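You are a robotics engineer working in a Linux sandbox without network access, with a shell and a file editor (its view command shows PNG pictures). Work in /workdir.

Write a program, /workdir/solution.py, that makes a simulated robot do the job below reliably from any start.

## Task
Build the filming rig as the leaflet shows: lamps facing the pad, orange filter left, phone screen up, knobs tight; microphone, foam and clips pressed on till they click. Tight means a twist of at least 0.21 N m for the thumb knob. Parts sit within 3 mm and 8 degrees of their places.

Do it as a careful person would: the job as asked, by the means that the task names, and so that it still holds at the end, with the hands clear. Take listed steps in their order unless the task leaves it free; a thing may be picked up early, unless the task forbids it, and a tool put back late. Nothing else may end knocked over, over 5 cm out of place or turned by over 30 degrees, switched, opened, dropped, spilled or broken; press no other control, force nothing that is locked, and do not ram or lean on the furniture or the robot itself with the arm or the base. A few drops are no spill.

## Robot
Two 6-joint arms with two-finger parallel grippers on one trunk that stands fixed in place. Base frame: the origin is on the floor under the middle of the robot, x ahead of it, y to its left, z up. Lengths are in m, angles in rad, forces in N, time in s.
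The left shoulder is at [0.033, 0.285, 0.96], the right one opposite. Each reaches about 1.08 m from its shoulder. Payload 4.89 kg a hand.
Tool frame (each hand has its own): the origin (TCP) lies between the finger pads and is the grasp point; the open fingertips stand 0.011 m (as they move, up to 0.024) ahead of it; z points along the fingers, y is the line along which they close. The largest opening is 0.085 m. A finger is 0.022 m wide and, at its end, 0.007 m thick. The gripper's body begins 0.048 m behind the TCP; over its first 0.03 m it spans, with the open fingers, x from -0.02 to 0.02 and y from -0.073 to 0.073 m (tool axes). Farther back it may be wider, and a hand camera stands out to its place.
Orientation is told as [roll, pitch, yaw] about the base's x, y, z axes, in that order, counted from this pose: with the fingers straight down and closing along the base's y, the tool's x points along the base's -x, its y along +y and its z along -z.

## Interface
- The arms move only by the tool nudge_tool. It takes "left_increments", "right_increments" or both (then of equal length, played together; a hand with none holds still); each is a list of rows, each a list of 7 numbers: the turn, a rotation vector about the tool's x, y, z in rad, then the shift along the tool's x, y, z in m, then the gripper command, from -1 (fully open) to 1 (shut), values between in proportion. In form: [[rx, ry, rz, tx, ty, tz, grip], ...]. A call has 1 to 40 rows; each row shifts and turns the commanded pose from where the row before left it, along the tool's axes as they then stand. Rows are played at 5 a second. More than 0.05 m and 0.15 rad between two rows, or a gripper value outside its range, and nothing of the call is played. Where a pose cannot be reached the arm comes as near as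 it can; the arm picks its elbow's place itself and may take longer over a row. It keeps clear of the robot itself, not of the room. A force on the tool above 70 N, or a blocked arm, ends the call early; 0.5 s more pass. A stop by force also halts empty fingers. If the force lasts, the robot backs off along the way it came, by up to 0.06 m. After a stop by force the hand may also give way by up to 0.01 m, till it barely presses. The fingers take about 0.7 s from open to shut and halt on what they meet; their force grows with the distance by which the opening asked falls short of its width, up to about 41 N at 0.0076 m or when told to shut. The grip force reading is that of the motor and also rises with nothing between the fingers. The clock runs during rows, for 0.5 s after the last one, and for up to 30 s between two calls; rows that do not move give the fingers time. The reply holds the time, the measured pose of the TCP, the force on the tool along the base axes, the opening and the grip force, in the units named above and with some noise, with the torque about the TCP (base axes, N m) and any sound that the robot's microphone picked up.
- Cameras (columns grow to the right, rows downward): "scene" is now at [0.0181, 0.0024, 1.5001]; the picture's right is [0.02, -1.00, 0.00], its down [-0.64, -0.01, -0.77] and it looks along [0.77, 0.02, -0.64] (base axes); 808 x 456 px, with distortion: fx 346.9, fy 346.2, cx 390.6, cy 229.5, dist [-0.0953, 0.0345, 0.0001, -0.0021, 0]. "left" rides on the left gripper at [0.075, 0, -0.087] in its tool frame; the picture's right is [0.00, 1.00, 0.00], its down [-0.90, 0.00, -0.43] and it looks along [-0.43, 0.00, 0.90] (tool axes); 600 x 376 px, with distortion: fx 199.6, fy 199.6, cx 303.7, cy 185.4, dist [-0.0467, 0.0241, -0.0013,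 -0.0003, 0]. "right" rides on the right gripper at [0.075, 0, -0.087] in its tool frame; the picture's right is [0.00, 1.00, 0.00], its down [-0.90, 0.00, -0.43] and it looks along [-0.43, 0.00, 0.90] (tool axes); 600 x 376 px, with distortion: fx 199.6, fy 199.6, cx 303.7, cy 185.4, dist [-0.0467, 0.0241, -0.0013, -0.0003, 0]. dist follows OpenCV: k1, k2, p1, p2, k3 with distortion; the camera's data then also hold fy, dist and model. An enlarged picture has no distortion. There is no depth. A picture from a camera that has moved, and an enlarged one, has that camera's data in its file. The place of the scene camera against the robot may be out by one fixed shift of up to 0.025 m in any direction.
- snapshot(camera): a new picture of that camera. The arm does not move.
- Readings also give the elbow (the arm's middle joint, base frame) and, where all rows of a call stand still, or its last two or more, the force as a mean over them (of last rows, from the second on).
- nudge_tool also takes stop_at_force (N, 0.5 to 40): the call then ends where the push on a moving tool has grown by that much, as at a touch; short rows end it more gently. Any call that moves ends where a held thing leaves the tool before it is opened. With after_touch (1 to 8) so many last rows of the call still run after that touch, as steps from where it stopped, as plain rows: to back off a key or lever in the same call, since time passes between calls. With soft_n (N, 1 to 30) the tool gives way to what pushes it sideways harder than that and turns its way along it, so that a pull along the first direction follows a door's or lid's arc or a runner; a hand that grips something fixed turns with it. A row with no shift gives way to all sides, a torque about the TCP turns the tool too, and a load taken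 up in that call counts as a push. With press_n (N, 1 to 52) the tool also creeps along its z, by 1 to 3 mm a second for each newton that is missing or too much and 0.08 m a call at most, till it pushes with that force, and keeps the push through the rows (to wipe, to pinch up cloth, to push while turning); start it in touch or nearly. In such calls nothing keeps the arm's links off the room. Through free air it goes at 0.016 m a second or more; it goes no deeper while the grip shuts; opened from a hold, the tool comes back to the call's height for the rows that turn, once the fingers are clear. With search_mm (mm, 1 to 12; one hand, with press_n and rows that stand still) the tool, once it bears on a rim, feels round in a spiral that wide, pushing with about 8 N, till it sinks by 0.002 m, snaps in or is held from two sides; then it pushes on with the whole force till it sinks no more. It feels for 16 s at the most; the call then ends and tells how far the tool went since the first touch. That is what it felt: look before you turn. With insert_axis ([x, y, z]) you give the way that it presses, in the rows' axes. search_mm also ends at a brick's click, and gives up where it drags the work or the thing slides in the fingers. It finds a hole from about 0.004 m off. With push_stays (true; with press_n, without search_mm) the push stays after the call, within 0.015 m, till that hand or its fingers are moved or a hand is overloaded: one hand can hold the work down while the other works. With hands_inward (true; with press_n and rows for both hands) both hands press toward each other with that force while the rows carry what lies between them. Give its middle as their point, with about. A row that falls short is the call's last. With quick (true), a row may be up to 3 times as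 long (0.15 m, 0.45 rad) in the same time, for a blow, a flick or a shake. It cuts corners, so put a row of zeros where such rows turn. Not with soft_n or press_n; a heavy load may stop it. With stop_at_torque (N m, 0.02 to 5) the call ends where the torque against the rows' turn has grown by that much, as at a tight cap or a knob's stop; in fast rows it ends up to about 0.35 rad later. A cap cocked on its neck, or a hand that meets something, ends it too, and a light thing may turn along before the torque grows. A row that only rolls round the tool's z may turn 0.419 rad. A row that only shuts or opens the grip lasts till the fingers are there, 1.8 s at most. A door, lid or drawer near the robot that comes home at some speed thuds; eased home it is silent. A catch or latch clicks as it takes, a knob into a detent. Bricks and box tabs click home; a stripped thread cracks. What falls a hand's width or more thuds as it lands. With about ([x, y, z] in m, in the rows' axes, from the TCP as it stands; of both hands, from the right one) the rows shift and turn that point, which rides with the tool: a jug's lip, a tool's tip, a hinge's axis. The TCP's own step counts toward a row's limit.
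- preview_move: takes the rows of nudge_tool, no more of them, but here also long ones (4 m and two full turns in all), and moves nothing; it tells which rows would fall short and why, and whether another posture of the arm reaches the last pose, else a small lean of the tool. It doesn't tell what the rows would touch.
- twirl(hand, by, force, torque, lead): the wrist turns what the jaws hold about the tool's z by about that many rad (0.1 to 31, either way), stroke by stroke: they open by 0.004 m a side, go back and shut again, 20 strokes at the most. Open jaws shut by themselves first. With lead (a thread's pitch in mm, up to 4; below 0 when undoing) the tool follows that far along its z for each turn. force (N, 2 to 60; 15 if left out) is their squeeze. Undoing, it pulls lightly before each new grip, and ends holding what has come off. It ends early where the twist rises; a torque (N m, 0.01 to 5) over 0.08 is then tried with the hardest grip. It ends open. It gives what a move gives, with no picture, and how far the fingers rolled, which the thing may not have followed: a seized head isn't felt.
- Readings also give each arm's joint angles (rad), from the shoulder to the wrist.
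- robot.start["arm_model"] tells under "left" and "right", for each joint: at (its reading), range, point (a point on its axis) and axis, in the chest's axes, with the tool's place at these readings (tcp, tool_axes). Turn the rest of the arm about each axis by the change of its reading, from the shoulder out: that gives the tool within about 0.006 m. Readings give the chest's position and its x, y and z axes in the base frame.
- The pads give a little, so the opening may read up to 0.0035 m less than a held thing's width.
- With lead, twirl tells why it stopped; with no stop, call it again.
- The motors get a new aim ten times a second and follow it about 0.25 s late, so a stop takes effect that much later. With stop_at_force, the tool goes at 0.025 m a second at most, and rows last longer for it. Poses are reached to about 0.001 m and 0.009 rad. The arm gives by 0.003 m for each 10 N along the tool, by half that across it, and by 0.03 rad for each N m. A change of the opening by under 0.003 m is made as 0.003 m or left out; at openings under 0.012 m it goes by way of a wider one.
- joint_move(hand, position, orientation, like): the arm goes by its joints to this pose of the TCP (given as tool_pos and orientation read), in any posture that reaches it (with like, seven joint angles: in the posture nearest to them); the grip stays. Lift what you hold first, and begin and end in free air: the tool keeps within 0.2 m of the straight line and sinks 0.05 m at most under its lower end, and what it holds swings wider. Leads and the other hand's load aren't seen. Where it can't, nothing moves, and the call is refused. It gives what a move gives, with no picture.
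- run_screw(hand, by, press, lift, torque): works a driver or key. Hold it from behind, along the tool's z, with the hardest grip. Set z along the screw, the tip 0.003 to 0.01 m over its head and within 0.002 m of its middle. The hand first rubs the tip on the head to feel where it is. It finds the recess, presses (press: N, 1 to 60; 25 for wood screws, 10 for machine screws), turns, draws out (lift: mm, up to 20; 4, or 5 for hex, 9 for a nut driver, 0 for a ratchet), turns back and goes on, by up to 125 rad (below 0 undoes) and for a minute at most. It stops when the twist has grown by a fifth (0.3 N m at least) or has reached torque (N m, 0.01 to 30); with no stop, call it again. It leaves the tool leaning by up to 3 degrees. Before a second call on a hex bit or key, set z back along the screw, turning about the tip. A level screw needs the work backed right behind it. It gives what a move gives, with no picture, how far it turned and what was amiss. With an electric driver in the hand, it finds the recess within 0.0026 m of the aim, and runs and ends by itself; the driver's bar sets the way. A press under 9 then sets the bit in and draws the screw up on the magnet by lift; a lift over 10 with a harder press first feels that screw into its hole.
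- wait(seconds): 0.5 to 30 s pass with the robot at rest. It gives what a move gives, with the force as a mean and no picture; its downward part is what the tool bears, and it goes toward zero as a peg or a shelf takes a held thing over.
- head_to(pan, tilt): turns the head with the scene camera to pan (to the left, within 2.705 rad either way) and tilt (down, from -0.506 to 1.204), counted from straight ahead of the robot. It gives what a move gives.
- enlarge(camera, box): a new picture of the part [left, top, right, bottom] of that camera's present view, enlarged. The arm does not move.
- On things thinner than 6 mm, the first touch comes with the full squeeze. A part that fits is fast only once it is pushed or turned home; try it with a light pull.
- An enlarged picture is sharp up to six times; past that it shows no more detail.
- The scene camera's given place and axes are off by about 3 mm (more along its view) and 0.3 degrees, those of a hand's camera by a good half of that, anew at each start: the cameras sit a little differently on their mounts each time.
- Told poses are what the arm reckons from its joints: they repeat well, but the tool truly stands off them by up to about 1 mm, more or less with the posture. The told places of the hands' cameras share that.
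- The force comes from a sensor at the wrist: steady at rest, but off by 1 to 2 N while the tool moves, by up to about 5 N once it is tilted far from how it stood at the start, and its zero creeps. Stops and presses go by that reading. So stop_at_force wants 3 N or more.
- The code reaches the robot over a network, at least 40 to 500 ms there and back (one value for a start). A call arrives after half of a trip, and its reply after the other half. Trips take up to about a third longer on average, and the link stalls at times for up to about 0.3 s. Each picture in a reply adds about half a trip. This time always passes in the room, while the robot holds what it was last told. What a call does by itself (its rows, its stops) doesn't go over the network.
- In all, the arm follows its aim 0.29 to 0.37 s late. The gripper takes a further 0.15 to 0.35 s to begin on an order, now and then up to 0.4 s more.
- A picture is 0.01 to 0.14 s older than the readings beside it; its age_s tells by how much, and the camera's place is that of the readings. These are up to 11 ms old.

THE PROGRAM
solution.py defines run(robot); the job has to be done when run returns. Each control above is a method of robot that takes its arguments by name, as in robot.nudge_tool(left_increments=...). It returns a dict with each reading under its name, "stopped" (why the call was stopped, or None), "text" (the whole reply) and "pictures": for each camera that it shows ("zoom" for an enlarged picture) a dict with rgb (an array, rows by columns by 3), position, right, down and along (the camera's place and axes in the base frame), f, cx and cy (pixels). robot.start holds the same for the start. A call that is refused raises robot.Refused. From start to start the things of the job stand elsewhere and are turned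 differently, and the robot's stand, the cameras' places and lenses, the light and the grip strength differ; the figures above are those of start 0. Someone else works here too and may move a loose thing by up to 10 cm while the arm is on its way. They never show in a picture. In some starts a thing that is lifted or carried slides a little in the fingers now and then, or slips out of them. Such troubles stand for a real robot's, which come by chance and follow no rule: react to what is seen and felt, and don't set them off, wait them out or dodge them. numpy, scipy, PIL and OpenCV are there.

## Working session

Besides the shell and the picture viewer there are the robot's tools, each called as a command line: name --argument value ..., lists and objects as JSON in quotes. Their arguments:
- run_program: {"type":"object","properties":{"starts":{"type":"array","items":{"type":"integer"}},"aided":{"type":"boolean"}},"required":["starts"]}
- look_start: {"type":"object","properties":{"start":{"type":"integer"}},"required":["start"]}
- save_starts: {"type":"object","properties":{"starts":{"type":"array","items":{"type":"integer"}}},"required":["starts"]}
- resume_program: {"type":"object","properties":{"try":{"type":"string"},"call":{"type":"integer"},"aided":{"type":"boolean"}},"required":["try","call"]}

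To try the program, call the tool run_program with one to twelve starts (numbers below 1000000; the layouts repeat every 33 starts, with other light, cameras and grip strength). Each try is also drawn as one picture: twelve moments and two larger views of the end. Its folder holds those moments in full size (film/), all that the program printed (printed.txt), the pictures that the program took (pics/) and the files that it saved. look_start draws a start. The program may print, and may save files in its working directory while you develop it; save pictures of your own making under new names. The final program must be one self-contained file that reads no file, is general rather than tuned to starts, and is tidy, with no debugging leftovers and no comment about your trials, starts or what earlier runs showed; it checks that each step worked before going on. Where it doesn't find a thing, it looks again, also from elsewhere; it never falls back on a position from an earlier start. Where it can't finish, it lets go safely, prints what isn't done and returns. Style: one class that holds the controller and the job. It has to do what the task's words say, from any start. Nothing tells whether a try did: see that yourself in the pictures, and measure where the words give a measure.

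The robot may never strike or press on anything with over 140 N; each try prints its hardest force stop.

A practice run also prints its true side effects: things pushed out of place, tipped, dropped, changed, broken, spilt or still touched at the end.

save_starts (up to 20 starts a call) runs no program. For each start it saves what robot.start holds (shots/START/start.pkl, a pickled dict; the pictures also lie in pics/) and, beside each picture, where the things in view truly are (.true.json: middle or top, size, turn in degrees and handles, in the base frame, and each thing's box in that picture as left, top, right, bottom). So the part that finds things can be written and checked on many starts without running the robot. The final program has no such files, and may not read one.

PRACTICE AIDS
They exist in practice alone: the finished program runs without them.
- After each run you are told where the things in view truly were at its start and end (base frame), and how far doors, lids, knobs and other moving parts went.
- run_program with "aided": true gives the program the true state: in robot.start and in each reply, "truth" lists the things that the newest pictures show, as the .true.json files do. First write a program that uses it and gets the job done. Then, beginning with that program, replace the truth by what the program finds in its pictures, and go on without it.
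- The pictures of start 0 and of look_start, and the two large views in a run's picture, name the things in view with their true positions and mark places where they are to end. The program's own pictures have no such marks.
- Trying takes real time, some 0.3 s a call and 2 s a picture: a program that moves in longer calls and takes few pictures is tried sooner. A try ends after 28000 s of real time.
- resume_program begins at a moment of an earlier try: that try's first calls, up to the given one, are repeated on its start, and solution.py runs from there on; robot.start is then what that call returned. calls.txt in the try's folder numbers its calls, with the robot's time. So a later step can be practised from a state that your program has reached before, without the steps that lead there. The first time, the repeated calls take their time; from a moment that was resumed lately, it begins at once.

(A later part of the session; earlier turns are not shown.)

View /workdir/tmp/m.png

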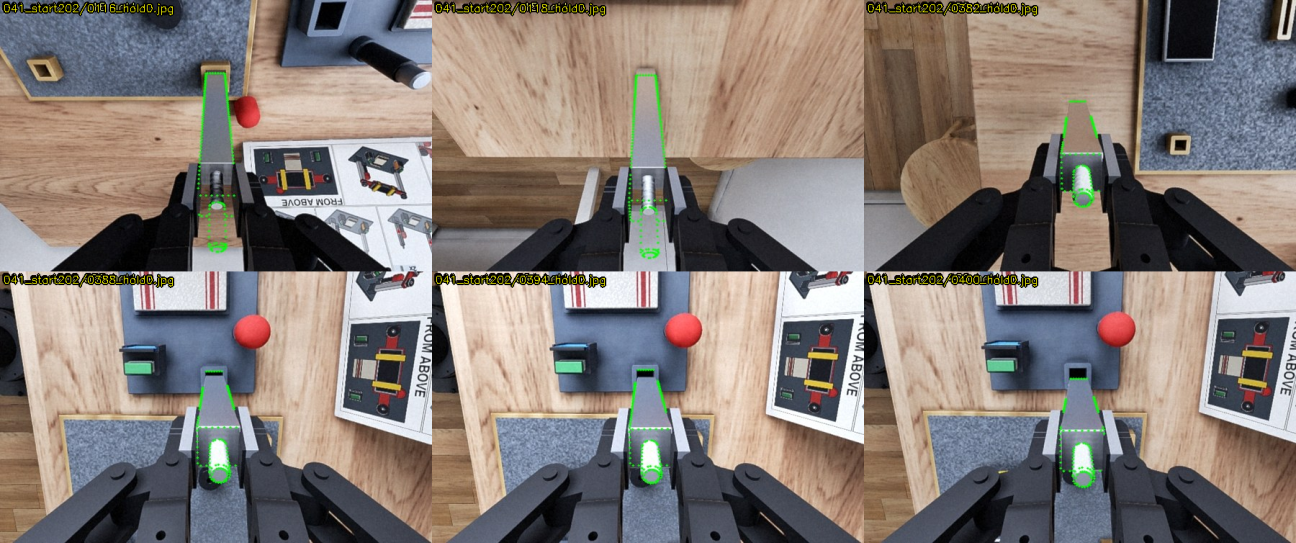

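```bash
cd /workdir && ls && wc -l solution.py && cmp solution.py tmp/final_040.py && echo same && ls src && grep -n "def " solution.py | head -200
```

```text
__pycache__
base0.py
build.py
caltest.py
data
dbg.py
dev.py
devsolution.py
ed.py
findtest.py
lg.sh
load.py
logs
measure.py
mont.py
padfit.py
pics
plain.py
plantest.py
runs
shots
showfit.py
sm.py
solution.py
src
src_bak_017
src_bak_019
src_bak_020
src_bak_021
src_bak_022
src_bak_024
src_bak_026
src_bak_027
src_bak_029
src_bak_031
src_bak_036
src_bak_038
src_bak_040
start0
tmp
tones.py
tri.py
util.py
zooms.py
2219 solution.py
same
a_geom.py
b_shapes.py
c_vision.py
d_arm.py
e_find.py
f_kinds.py
m_class.py
n_plan.py
o_act.py
25:def rot(vector):
29:def rotvec(matrix):
33:def pose(position=(0, 0, 0), turn=None):
41:def inv(T):
49:def place(T, points):
57:def shifted(T, offset):
63:def unit(v):
67:def angle(a, b):
71:def turn_onto(a, b):
81:def box(xs, ys, zs, tone, radius=0.0, pillow=False):
97:def lathe(profile, tone, at=(0, 0)):
103:def panel(xs, ys, zs, normal, tone):
112:def disc(radius, z, normal, tone, at=(0, 0)):
117:def both(width):
121:def span(a, b):
125:def depths(shape, points):
130:def hidden(shape, points, eye, shrink=0.25 * MM):
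140:def along_edge(a, b, pitch):
145:def make_shape(solids, marks=(), pitch=2.0):
195:def blunted(shape):
204:def part_shapes():
236:    def gel(tone):
265:def fixture_shapes():
272:    def stand(x, y, length, width, height):
275:    def tray(side, stands):
291:def project(view, points):
298:def in_frame(view, pixels, border=2):
304:def unblocked(view, points, others):
319:def visible_edges(shape, T, view, others=(), most=None):
333:def edge_profiles(shape, T, view, reach, others):
362:def moved_by(T, move, pivot):
367:def vote(profiles, pivot, spread):
383:def refine(shape, T, views, sigma, others=(), axes=np.eye(3), pivot=None):
412:def insight(shape, T, view, others, pivot):
423:def tone_maps(level):
425:    def within(value, low, high, blur):
453:def grain_map(level):
462:def make_view(picture, camera, blockers=()):
474:def copies(views):
479:def cover(view, solids, T):
496:def joints_of(hand, T):
515:def arm_at(hand, q):
521:    def slope(a):
543:def reach_room(hand, T):
550:def tip_reach(opening):
555:def hand_balls(opening):
576:def line(A, B, step=0.02):
583:def path(stops, step):
588:def swing(hand, A, B):
600:def raised(hand, T, height):
607:def gap_to(shape, T, points, radii, far=0.05):
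623:def aspect(shape, sight):
640:def evidence(shape, poses, views, samples=250):
678:def sampled(views, maps, points):
690:def likely_spots(views, tone, size, area, count):
704:def wood_border(views, poses, wood, other):
711:def tray_pose(views, middle):
724:def leaflet_pose(views, middle):
732:def relief(things):
734:    def cells(points):
745:def resting(shape, turns, spots, ground):
758:def ways_to_lie(ups, turns, step):
764:def scatter(shape, poses, steps):
771:def distinct(shape, poses, scores, count, apart=None):
781:def climb(shape, poses, views, lean, grounds):
800:def worth(shape, poses, views, samples=250):
806:def showing(views, shape, T):
812:def laid_flat(shape, T, ups):
822:def best_fit(shape, guesses, views, ups, lean, grounds):
835:def merit(shape, T, views, support):
841:def search(kind, views, spots, steps=5):
850:def rummage(kind, views, spots, spreads, ground):
862:def wander(shape, T, views, frame, spread):
874:def all_ups(kind):
888:def like_turns(turns):
892:def make_grips(shape, axis, width, centres, turns):
921:def part_kinds():
928:    def column(*heights):
931:    def pairs(z, *places):
968:def leaflet_steps():
974:    def spot(name, kind, host, at, way, yaw=0, drop=0):
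998:def leeway(thing):
1003:def part_balls(shape, hold):
1009:def ease(hand, kind, T, ways):
1020:def tipped(shape, T, turn):
1026:def upper_end(kind, T):
1031:def headroom(kind, T):
1042:def cheapest(costs, extra, goals):
1071:    def __init__(self, robot):
1084:    def trouble(self, reason, look=True):
1091:    def reading(self, hand, name):
1094:    def measured(self, hand):
1098:    def play(self, hand, poses, rest=2, **options):
1127:    def reckon(self, hand):
1133:    def settle(self, hand, goal, back, tip=0 * Z, within=0.2 * MM):
1148:    def creep(self, hand, goal, force, step):
1152:    def set_gap(self, hand, gap):
1156:    def opening(self, hand):
1159:    def obstacles(self, without=None):
1163:    def loose(self):
1166:    def clearance(self, hand, poses, balls, obstacles=None, far=0.03, passing=False):
1183:    def idle_arm(self, hand):
1187:    def outline(self, hand):
1192:    def route(self, hand, goal):
1196:        def room(poses):
1199:        def ramps(T):
1226:    def clear_way(self, hand):
1232:    def travel(self, hand, goal):
1237:    def follow(self, hand, goal):
1248:    def blockers(self, hand, tool, past_load=True):
1255:    def window(self, hand, tool, point, radius):
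1265:    def imagine(self, hand, tool, point, radius):
1272:    def shoot(self, hand, point, radius, past_load=True):
1279:    def calibrate(self, hand):
1288:    def veiled(self, thing, eyes):
1294:    def vantages(self, hand, point, distance, sight, thing=None, upright=0.0):
1316:    def survey(self):
1329:    def look(self, hand, point, radius, distance, sight, thing=None, upright=0.0):
1338:    def find_furniture(self, views):
1357:    def mask(self, views, things):
1365:    def take_stock(self):
1391:    def recheck(self, thing, views):
1399:    def find(self, thing, views, bare, fits):
1406:        def score(fit):
1425:    def unlikely(self, thing, middle):
1432:    def reliefs(self, thing):
1438:    def aloft(self, thing):
1442:    def rig_shape(self):
1449:    def find_base(self, views):
1460:    def check_rig(self):
1478:    def others(self, thing):
1482:    def look_around(self, hand, point, radius, distance, count, lean=0.45, thing=None):
1492:    def nearest_hand(self, point):
1495:    def inspect(self, thing):
1501:        def fitted(guess):
1528:    def jaw_room(self, hand, thing, T, tools, gap):
1534:    def crowding(self, hand, thing, state, tools, width):
1544:    def parking(self, thing, ups):
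1569:    def way_out(self, thing):
1578:    def plan(self, thing, goals, way, parking=(), leaning=False):
1617:    def plan_turning(self, thing, seat, way):
1630:    def widest_gap(self, hand, thing, tool, width, margins):
1636:    def pick(self, thing, move):
1670:    def note_hold(self, hand, view):
1674:    def measure_hold(self, hand):
1689:        def fitted(T, views, sigma):
1692:        def slide(T):
1712:    def carry(self, hand, tool):
1717:    def check_grip(self, hand):
1723:    def release(self, hand):
1730:    def draw_back(self, hand):
1737:    def suits(self, hand, targets, ways):
1746:    def put_down(self, hand, target=None):
1768:    def let_down(self, hand):
1787:    def relocate(self, thing, T):
1794:    def peek(self, hand, tool, host, point, radius):
1819:    def seat(self, spot):
1828:    def goal(self, spot):
1833:    def best_like(self, hand, spot, like):
1842:    def find_seat(self, hand, spot, like, hold):
1851:    def line_up(self, hand, spot, like, aside, peeking):
1873:    def slide_in(self, hand, spot, target):
1878:        def short():
1898:    def insert(self, hand, spot, like):
1909:    def push(self, hand, force, out=Z):
1914:    def press_home(self, thing, spot, force):
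1939:    def stroke(self, hand, knob):
1954:    def twist(self, hand, knob):
1959:    def drift(self, hand, knob, poses):
1969:    def tighten(self, knob):
2013:    def misfit(self, spot, thing, T):
2021:    def in_seat(self, thing, spot, views, within):
2035:    def slid_out(self, spot):
2040:    def confirm(self, thing, spot, views, within):
2051:    def click_in(self, hand, spot):
2063:    def fit(self, hand, spot, like):
2072:    def secure(self, hand, thing, spot, clicks):
2088:    def fasten(self, spot):
2098:    def holder(self, thing):
2101:    def choose(self, spots):
2118:    def set_aside(self, thing):
2129:    def neighbours(self, thing, T, within):
2136:    def bring(self, thing, spot):
2170:    def next_step(self):
2174:    def advance(self):
2192:    def build(self):
2218:def run(robot):
```

```bash
cd /workdir && sed -n 1060,1480p solution.py
```

```text
# ---------------------------------------------------------------- the robot and its job

ON_TABLE = [0.004, 0.004, 0.0005, 0.001, 0.001, 0.02]
PARKED = {name: pose((0.4, -0.365 * side, 1.16), DOWN) for name, side in SIDE.items()}
TRAY_NEAR = {name: np.array([0.83, 0.06 - 0.305 * side, TABLE]) for name, side in SIDE.items()}
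OVERHEAD = {name: pose((0.65, -0.2 * side, 1.15), DOWN) for name, side in SIDE.items()}


class RigBuilder:
    """Controls the robot and does the job."""

    def __init__(self, robot):
        self.robot, self.reply = robot, robot.start
        self.kinds, self.models = part_kinds(), fixture_shapes()
        self.things = [Record(kind=kind, shape=kind.shape, pose=None, support=0.0, host=None, hint=None, misses=[], pressed=False)
                       for kind in self.kinds.values() for _ in range(kind.count)]
        self.fixtures, self.decoys, self.hands = [], [], {}
        self.wall, self.steps, self.base = 0.65, leaflet_steps(), None
        self.clicks, self.surveys, self.mishaps, self.stale = 0, 0, 0, True
        for name in SIDE:
            hand = self.hands[name] = Record(name=name, gap=FULL_OPEN, load=None, views=[], retreat=[],
                                             lens=robot.start["pictures"][name], mount=CAMERA, calibrated=False)
            hand.aim = self.measured(hand)

    def trouble(self, reason, look=True):
        """The error to raise where a step did not work out; look tells whether things may now lie otherwise than thought."""
        self.stale |= look
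        return RuntimeError(reason)

    # ------------------------------------------------------------ moving

    def reading(self, hand, name):
        return np.array(self.reply[f"{hand.name}_{name}"], float)

    def measured(self, hand):
        turn = Rotation.from_euler("xyz", self.reading(hand, "orientation")).as_matrix()
        return pose(self.reading(hand, "tool_pos"), turn @ DOWN)

    def play(self, hand, poses, rest=2, **options):
        """Sends the hand through the poses and lets it come to rest. Tells whether it went all the way.

        The robot takes rows to four decimals, so each row makes up for the rounding of those before it.
        """
        chain, rows = [hand.aim], []
        for T in poses:
            step = inv(chain[-1]) @ T
            rows.append(np.r_[rotvec(step[:3, :3]), step[:3, 3]].round(4))
            chain.append(chain[-1] @ pose(rows[-1][3:], rot(rows[-1][:3])))
        rows = np.c_[rows + [np.zeros(6)] * rest, np.full(len(rows) + rest, 1 - 2 * hand.gap / FULL_OPEN)]
        for chunk in np.array_split(rows, -(-len(rows) // 40)):
            self.reply = self.robot.nudge_tool(**{hand.name + "_increments": chunk.tolist()}, **options)
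            self.clicks += any(sound in str(self.reply.get("heard")) for sound in ("click", "snap"))
            stop = self.reply["stopped"] or ("out of reach" if "out of reach" in self.reply["text"] else "")
            if stop:
                break
        here = self.measured(hand)
        if "as far along as the tool got" in stop:
            way = path(chain[:1] + chain, 0.1 * MM)
            hand.aim = way[np.linalg.norm(inv(here) @ way - np.eye(4), axis=1).dot([0.05, 0.05, 0.05, 1]).argmin()]
        else:
            hand.aim = here if stop or "press_n" in options else chain[-1]
        if "left the tool" in stop and hand.load and len(poses):
            self.play(hand, [], 5)
            self.check_grip(hand)
            raise self.trouble("it slipped in the fingers", look=False)
        return not stop and np.linalg.norm(here[:3, 3] - chain[-1][:3, 3]) < 4 * MM

    def reckon(self, hand):
        """In free air, takes up what the aim has strayed from the arm beyond the arm's own scatter."""
        here = self.measured(hand)
        shift, turn = here[:3, 3] - hand.aim[:3, 3], rotvec(here[:3, :3] @ hand.aim[:3, :3].T)
        hand.aim = pose(here[:3, 3] - np.clip(shift, -0.4 * MM, 0.4 * MM), rot(-np.clip(turn, -0.004, 0.004)) @ here[:3, :3])

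    def settle(self, hand, goal, back, tip=0 * Z, within=0.2 * MM):
        """Brings the given point of the tool exactly onto the line that leads back from a near goal.

        Each move ends a little off in a way of its own, so it is repeated till one ends well.
        """
        self.play(hand, line(hand.aim, goal, 0.004), 3)
        self.reckon(hand)
        for number in range(10):
            miss = place(self.measured(hand), tip) - place(goal, tip)
            miss -= unit(back) * (miss @ unit(back))
            if np.linalg.norm(miss) < within * (1 + 0.1 * number):
                break
            hand.aim = shifted(hand.aim, miss * (0.4 if number else 0.2))
            self.play(hand, [shifted(goal, 1.2 * MM * (unit(back) - unit(miss))), goal], 3)

    def creep(self, hand, goal, force, step):
        """Goes straight to the goal in steps of that length, but stops at a touch. Tells whether it got there."""
        return self.play(hand, line(hand.aim, goal, step), stop_at_force=force)

    def set_gap(self, hand, gap):
        hand.gap = float(np.clip(gap, 0, FULL_OPEN))
        self.play(hand, [], 1)

    def opening(self, hand):
        return float(np.clip(self.reading(hand, "opening"), 0, FULL_OPEN))

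    def obstacles(self, without=None):
        return [thing for thing in self.things + self.fixtures
                if thing is not without and thing.pose is not None and not self.holder(thing)]

    def loose(self):
        return [thing for thing in self.things[1:] if thing.host is None]

    def clearance(self, hand, poses, balls, obstacles=None, far=0.03, passing=False):
        """For each pose, how near the arm and the balls that ride on its tool come to anything, counted up to far.

        In passing, and after mishaps, the arm may use some of the berth that is given to the wall.
        """
        wall = self.wall + 0.03 * passing + 0.012 * min(self.mishaps, 3)
        links = arm_at(hand.name, joints_of(hand.name, poses)[0])[1]
        points = np.concatenate([place(poses, balls[:, :3]), links], 1)
        radii = np.r_[balls[:, 3], np.full(links.shape[1], LINK_RADIUS)]
        gaps = np.minimum((np.minimum(points[..., 2] - TABLE, wall - points[..., 1]) - radii).min(1), far)
        lows, highs = (points - radii[:, None]).min(1) - far, (points + radii[:, None]).max(1) + far
        for thing in [self.idle_arm(hand)] + (self.obstacles() if obstacles is None else obstacles):
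            corners = place(thing.pose, thing.shape.corners)
            near = (lows < corners.max(0)).all(1) & (highs > corners.min(0)).all(1) & (gaps > -0.005)
            gaps[near] = np.minimum(gaps[near], gap_to(thing.shape, thing.pose, points[near], radii, far).min(1))
        return gaps

    def idle_arm(self, hand):
        """The room that the other arm takes up while it waits."""
        return Record(shape=self.models["arm"], pose=shifted(PARKED[hand.name], -2 * PARKED[hand.name][1, 3] * Y))

    def outline(self, hand):
        """Balls that cover the hand as it is now, with what it holds."""
        balls = hand_balls(self.opening(hand))
        return np.vstack([balls, part_balls(hand.load.shape, hand.hold)]) if hand.load else balls

    def route(self, hand, goal):
        """A way to the goal that backs out if need be, rises, swings over all things and sinks; None if there is none."""
        balls = self.outline(hand)

        def room(poses):
            return self.clearance(hand, poses, balls, passing=True)

        def ramps(T):
            least = min(room(T[None])[0] - 1.5 * MM, 10 * MM)
            outs = [-back * T[:3, 2] for back in (0, 0.07, 0.14)]
            outs += [far * rot(way * np.pi / 4 * Z) @ X for far in (0.03, 0.07) for way in range(8)]
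            for out, height in product(outs, (0, 0.03, 0.07, 0.12, 0.18, 0.26)):
                stops = [T] + [shifted(T, out)] * int(out.any())
                stops += [raised(hand.name, stops[-1], height)] * (height > 0)
                poses = np.concatenate([T[None]] + [line(A, B, 0.025) for A, B in zip(stops, stops[1:])])
                gaps = room(poses)
                if gaps.min() >= least and gaps[-1] > 0.018 and not (out.any() and reach_room(hand.name, poses).min() < 0):
                    yield np.linalg.norm(out) + height, poses
                    if height > 0.2:
                        return

        if np.abs(inv(hand.aim) @ goal - np.eye(4)).max() < 0.2:
            straight = np.concatenate([hand.aim[None], line(hand.aim, goal, 0.005)])
            gaps = room(straight)
            if gaps.min() > min(gaps[0], gaps[-1], 8 * MM) - MM and reach_room(hand.name, straight).min() > 0:
                return line(hand.aim, goal, 0.015)
        pairs = sorted(product(ramps(hand.aim), ramps(goal)), key=lambda pair: pair[0][0] + pair[1][0])
        for stops, ((_, up), (_, down)) in product(([], [OVERHEAD[hand.name]]), pairs):
            stops = [up[-1], *stops, down[-1]]
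            across = np.concatenate([up[-1:]] + [swing(hand.name, A, B) for A, B in zip(stops, stops[1:])])
            if (place(across, balls[:, :3])[..., 2] - balls[:, 3]).min() > TABLE + 0.065 and room(across).min() > 0.018:
                return np.concatenate([up[1:], across[1:], down[::-1][1:]])
        return None

    def clear_way(self, hand):
        """Takes the other hand out of this one's way."""
        for other in self.hands.values():
            if other is not hand and np.linalg.norm(other.aim[:3, 3] - PARKED[other.name][:3, 3]) > 0.02:
                self.follow(other, PARKED[other.name])

    def travel(self, hand, goal):
        """Takes the hand to the goal through free air."""
        self.clear_way(hand)
        self.follow(hand, goal)

    def follow(self, hand, goal):
        way = self.route(hand, goal)
        if way is None:
            raise self.trouble("no free way for the arm", look=False)
        self.play(hand, way)
        if self.reply["stopped"] or np.linalg.norm(self.measured(hand)[:3, 3] - goal[:3, 3]) > 0.015:
            raise self.trouble("the arm was held up on its way")
        self.reckon(hand)

    # ------------------------------------------------------------ looking

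    def blockers(self, hand, tool, past_load=True):
        """What is in the way of the hand's camera: fingers, palm and the held part."""
        gap = self.opening(hand)
        found = [(self.models["finger"], tool @ pose((0, side * gap / 2, tip_reach(gap)), rot(Z * np.pi * (side < 0))))
                 for side in (-1, 1)] + [(self.models["palm"], tool)]
        return found + [(hand.load.shape, tool @ hand.hold)] if past_load and hand.load else found

    def window(self, hand, tool, point, radius):
        """The middle and half the size of the part of the camera's picture that shows the surroundings of a point."""
        lens = hand.lens
        seen = place(inv(tool @ hand.mount), point)
        ray = seen[:2] / seen[2]
        middle = lens["f"] * ray * (1 + lens["dist"][0] * (ray @ ray) + lens["dist"][1] * (ray @ ray) ** 2)
        size = np.array(lens["rgb"].shape[1::-1])
        half = size / 2 * np.clip(2 * lens["f"] * radius / seen[2] / size[1], 0.167, 1)
        return np.clip(middle + [lens["cx"], lens["cy"]], half, size - half), half

    def imagine(self, hand, tool, point, radius):
        """The view, without its picture, that shoot would give from that pose of the tool."""
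        lens, (middle, half) = hand.lens, self.window(hand, tool, point, radius)
        zoom = len(lens["rgb"]) / 2 / half[1]
        return Record(rgb=lens["rgb"], pose=tool @ hand.mount, f=zoom * lens["f"], blockers=self.blockers(hand, tool),
                      centre=zoom * ([lens["cx"], lens["cy"]] - middle + half))

    def shoot(self, hand, point, radius, past_load=True):
        """An enlarged picture of the surroundings of a point, placed by the same readings that the hand is steered by."""
        middle, half = self.window(hand, hand.aim, point, radius)
        picture = self.robot.enlarge(camera=hand.name, box=np.r_[middle - half, middle + half].tolist())["pictures"]["zoom"]
        tool = self.measured(hand)
        return make_view(picture, tool @ hand.mount, self.blockers(hand, tool, past_load))

    def calibrate(self, hand):
        """Finds how the hand's camera really sits, from where it sees the open fingertips."""
        view = self.shoot(hand, place(hand.aim, -0.002 * Z), 0.04)
        view.blockers = []
        T, support = refine(self.models["fingertips"], self.measured(hand), [view], [0.0025] * 3 + [0.004] * 3)
        if support > 0.6:
            hand.mount = inv(T) @ view.pose
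        return support > 0.6

    def veiled(self, thing, eyes):
        """For each of these places of a camera, the share of the part that other things hide."""
        marks = place(thing.pose, thing.shape.skin[::len(thing.shape.skin) // 16 + 1])
        return np.mean([np.any([hidden(shape, place(inv(T), eyes), place(inv(T), mark)) for shape, T in self.others(thing)], 0)
                        for mark in marks], 0)

    def vantages(self, hand, point, distance, sight, thing=None, upright=0.0):
        """Tool poses from which the camera sees the point along about that sight, and most of the thing, best first.

        With upright the picture's long side is kept across the table.
        """
        leans = [rot(np.radians(lean) * rot(Z * np.radians(way)) @ X)
                 for lean in (0, 10, 20, 30, 40, 50) for way in (range(0, 360, 30) if lean else [0])]
        ray = hand.mount[:3, :3] @ unit(np.array([0, -0.33, 1]))
        spins = rot(np.radians(np.arange(0, 360, 20))[:, None] * Z) @ DOWN @ turn_onto(ray, Z)
        poses = np.tile(np.eye(4), (len(leans) * len(spins), 1, 1))
        poses[:, :3, :3] = (np.array(leans)[:, None] @ spins).reshape(-1, 3, 3)
        sights = poses[:, :3, :3] @ ray
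        poses[:, :3, 3] = point - distance * sights - poses[:, :3, :3] @ hand.mount[:3, 3]
        journey = np.abs(joints_of(hand.name, poses)[0] - joints_of(hand.name, hand.aim)[0]).max(1)
        cost = angle(sights, sight) + 0.1 * journey + upright * np.abs(poses[:, 0, 1])
        if thing is not None:
            cost += 1.5 * np.repeat(self.veiled(thing, point - distance * sights[::len(spins)]), len(spins))
        order = np.argsort(cost)
        poses = poses[order[reach_room(hand.name, poses[order]) > 0.005]]
        for batch in np.array_split(poses, len(poses) // 40 + 1):
            yield from batch[self.clearance(hand, batch, self.outline(hand)) > 0.02]

    def survey(self):
        """Overlapping pictures of the whole working area, each time from other places."""
        views, sight = [], -Z + 0.25 * min(self.surveys, 1) * rot(2.4 * self.surveys * Z) @ X
        self.surveys += 1
        for name, columns in (("right", (-0.44, -0.2, 0.04)), ("left", (0.27, 0.5))):
            hand = self.hands[name]
            if views and not self.fixtures:
                self.wall = tray_pose(views, TRAY_NEAR["right"])[1, 3] + 0.915
            for row, x in enumerate((0.66, 0.82, 0.98)):
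                for y in columns[::(-1) ** row]:
                    views += self.look(hand, np.array([x, y, TABLE]), 0.14, 0.4, sight, upright=0.7)
        return views

    def look(self, hand, point, radius, distance, sight, thing=None, upright=0.0):
        """A list with a picture of that place, if the hand can get a view of it."""
        for goal in islice(self.vantages(hand, point, distance, sight, thing, upright), 6):
            if self.route(hand, goal) is not None:
                self.travel(hand, goal)
                hand.calibrated = hand.calibrated or self.calibrate(hand)
                return [self.shoot(hand, point, radius)]
        return []

    def find_furniture(self, views):
        """Finds the trays and the leaflet, and from them the table's front edge, the wall and the holders with their parts."""
        for name in SIDE:
            shape, T = self.models[name + " tray"], tray_pose(views, TRAY_NEAR[name])
            T = refine(shape, T, views, [0.002, 0.002, 1e-5, 1e-5, 1e-5, 0.01])[0]
            self.fixtures.append(Record(shape=shape, pose=T))
        left, right = (tray.pose for tray in self.fixtures)
        self.middle = (left[:3, 3] + right[:3, 3]) / 2
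        self.front, self.wall = self.middle[0] - 0.195, self.middle[1] + 0.61
        self.fixtures.append(Record(shape=self.models["leaflet"], pose=leaflet_pose(views, self.middle)))
        self.area = self.middle[:2] + [[-0.22, -0.62], [0.28, 0.6]]
        holders = {"upright": [left @ pose((0.12, -0.1, 0.008)), right @ pose((0.12, 0.1, 0.008))],
                   "microphone": [right @ pose((0.11, -0.09, 0.008))],
                   "orange filter": [left @ pose((-0.035, -0.015, 0.008), rot(Z * np.pi / 2))],
                   "blue filter": [right @ pose((-0.035, 0.015, 0.008), rot(Z * np.pi / 2))]}
        for thing in self.things:
            if thing.kind.name in holders:
                thing.pose = holders[thing.kind.name].pop()

    def mask(self, views, things):
        """Marks what these things and the wall hide in the views; parts may lie on the plates of trays and base."""
        beyond = [np.array(list(product(xs, ys, [0]))) for xs, ys in (((-0.4, 0, 0.4), (0.635, 0.9)), ((-0.5, -0.2), (0.4, 0.9)))]
        for view in views:
            cover(view, beyond, pose(self.middle))
            for thing in things:
                cover(view, thing.shape.solids[int(thing.shape.radius > 0.15):] or thing.shape.solids, thing.pose)

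    def take_stock(self):
        """Looks the whole table over and finds the base and all loose parts, the most telling ones first."""
        views = self.survey()
        if not self.fixtures:
            self.find_furniture(views)
        self.mask(views, self.fixtures)
        self.find_base(views)
        self.check_rig()
        bare = copies(views)
        self.mask(views, [self.base] + [thing for thing in self.things if thing.host])
        doubtful = []
        for thing in [thing for thing in self.loose() if not self.holder(thing)]:
            fit = self.recheck(thing, bare if self.aloft(thing) else views)
            if fit[1] > 0.45:
                self.mask(views, [thing])
            else:
                doubtful.append((thing, fit))
                thing.pose = None
        for thing, (T, score) in doubtful:
            if thing.kind.name == "lamp" and self.surveys == 1:
                for view in views:
                    cover(view, self.base.shape.solids, self.base.pose)
            thing.pose = self.find(thing, views, bare, [] if T is None else [(T, 0.21 + 1.6 * score)])
            self.mask(views, [thing] * (thing.pose is not None))
        self.stale = False

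    def recheck(self, thing, views):
        """The pose of a loose part near where it was last seen, and its merit."""
        if thing.pose is None:
            return None, 0.0
        views = showing(views, thing.shape, thing.pose)
        T, support = refine(thing.shape, thing.pose, views, [0.002, 0.002, 0.0005, 0.02, 0.02, 0.03], self.others(thing))
        return thing.pose, merit(thing.shape, T, views, support)

    def find(self, thing, views, bare, fits):
        """The likeliest pose of a loose part, of the given fits and those that the views suggest; None if there is none.

        The bare views also show what lies on the rig.
        """
        kind, shape = thing.kind, thing.shape

        def score(fit):
            middle = place(fit[0], shape.middle)
            letdowns = sum(name == kind.name and np.linalg.norm(point - middle) < 0.015 for name, point in self.decoys)
            return fit[1] - self.unlikely(thing, middle) - 0.15 * letdowns

        spots = [spot for tone in kind.tones for spot in likely_spots(views, tone, 0.8 * shape.radius, self.area, 4)]
        fits += [search(kind, views, spots)] if spots else []
        for spot in spots:
            if max(map(score, fits)) < 0.5:
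                fits.append(search(kind, views, [spot], 8))
        if thing.hint is not None and max(map(score, fits), default=0) < 0.6:
            around = thing.hint[:2] + [[-0.1], [0.1]]
            spots += [spot for tone in kind.tones for spot in likely_spots(bare, tone, 0.8 * shape.radius, around, 2)]
            spreads = [0.005 + 0.3 * shape.radius] * len(spots) + [0.01, 0.03, 0.03, 0.06, 0.06]
            fits += [rummage(kind, bare, spots + 5 * [thing.hint], spreads, ground) for ground in self.reliefs(thing)]
            fits += [self.recheck(Record(**{**vars(thing), "pose": self.seat(spot)[0]}), bare)
                     for spot in self.next_step() if spot.kind == kind.name and spot.part is None]
        return max((fit for fit in fits if score(fit) > 0.2), key=score, default=(None, 0))[0]

    def unlikely(self, thing, middle):
        """Whether the part can't have its middle there: where another small part is, inside the leaflet or off the table."""
        leaflet = self.fixtures[2]
        taken = any(np.linalg.norm(place(other.pose, other.shape.middle) - middle) < 0.012
                    for other in self.obstacles(thing) if other.shape.radius < 0.1)
        return int(taken or gap_to(leaflet.shape, leaflet.pose, middle[None], 0.0)[0] < 0 or middle[0] < self.front - 0.025)

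    def reliefs(self, thing):
        """What the part may have come to rest on: the low things alone and, if there are any, the high ones too."""
        things = [other for other in self.obstacles(thing) if other is not self.fixtures[2]]
        low = [other for other in things if other.pose[2, 3] < TABLE + 0.1]
        return [relief(low)] + [relief(things)] * (len(low) < len(things))

    def aloft(self, thing):
        """Whether a loose part was last seen on top of something."""
        return thing.pose is not None and place(thing.pose, thing.shape.corners)[:, 2].min() > MAT + 0.016

    def rig_shape(self):
        """The base with all that is built on it, as one shape."""
        base = self.things[0]
        solids = [(place(inv(base.pose) @ thing.pose, points), tone) for thing in self.things if thing.host
                  for points, tone in zip(thing.shape.solids, thing.shape.tones)]
        return make_shape(list(zip(base.shape.solids, base.shape.tones)) + solids, pitch=4) if solids else base.shape

    def find_base(self, views):
        """Finds the base roughly, with what is built on it."""
        base = self.things[0]
        rig = Record(**{**vars(base.kind), "shape": self.rig_shape()})
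        if self.base is None:
            base.pose = search(rig, views, likely_spots(views, "slate", 0.13, self.area, 4) or [self.middle])[0]
        else:
            fits = [refine(rig.shape, guess, views, ON_TABLE)
                    for guess in (base.pose, search(rig, views, [place(base.pose, rig.shape.middle)], 8)[0])]
            self.relocate(base, fits[int(fits[1][1] > fits[0][1] + 0.1)][0])

    def check_rig(self):
        """Takes a close look at the base and what is built on it. Parts that have left their places count as loose again."""
        base, shape, first = self.things[0], self.rig_shape(), self.steps[0][0]
        point = place(base.pose, shape.middle)
        views = self.look_around(self.nearest_hand(point), point, 0.14, 0.23 + shape.high[2], 2, 0.3)
        T, support = refine(shape, base.pose, views, ON_TABLE)
        if support < 0.5:
            raise self.trouble("the base can't be found")
        self.relocate(base, T)
        self.base, first.part, first.fast = base, base, True
        for spot in [spot for step in self.steps[1:] for spot in step if spot.part]:
            borne = all(under.part for under in [spot.host] + spot.posts)
            if not (borne and self.confirm(spot.part, spot, views, leeway(spot.part) + 2 * MM)):
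                spot.part.host, spot.part.hint = None, spot.part.pose[:3, 3].copy()
                spot.part, spot.fast = None, False
            elif self.slid_out(spot):
                spot.fast = False

    def others(self, thing):
        """The things around this one, as they may hide it."""
        return [(other.shape, other.pose) for other in self.obstacles(thing)]
```

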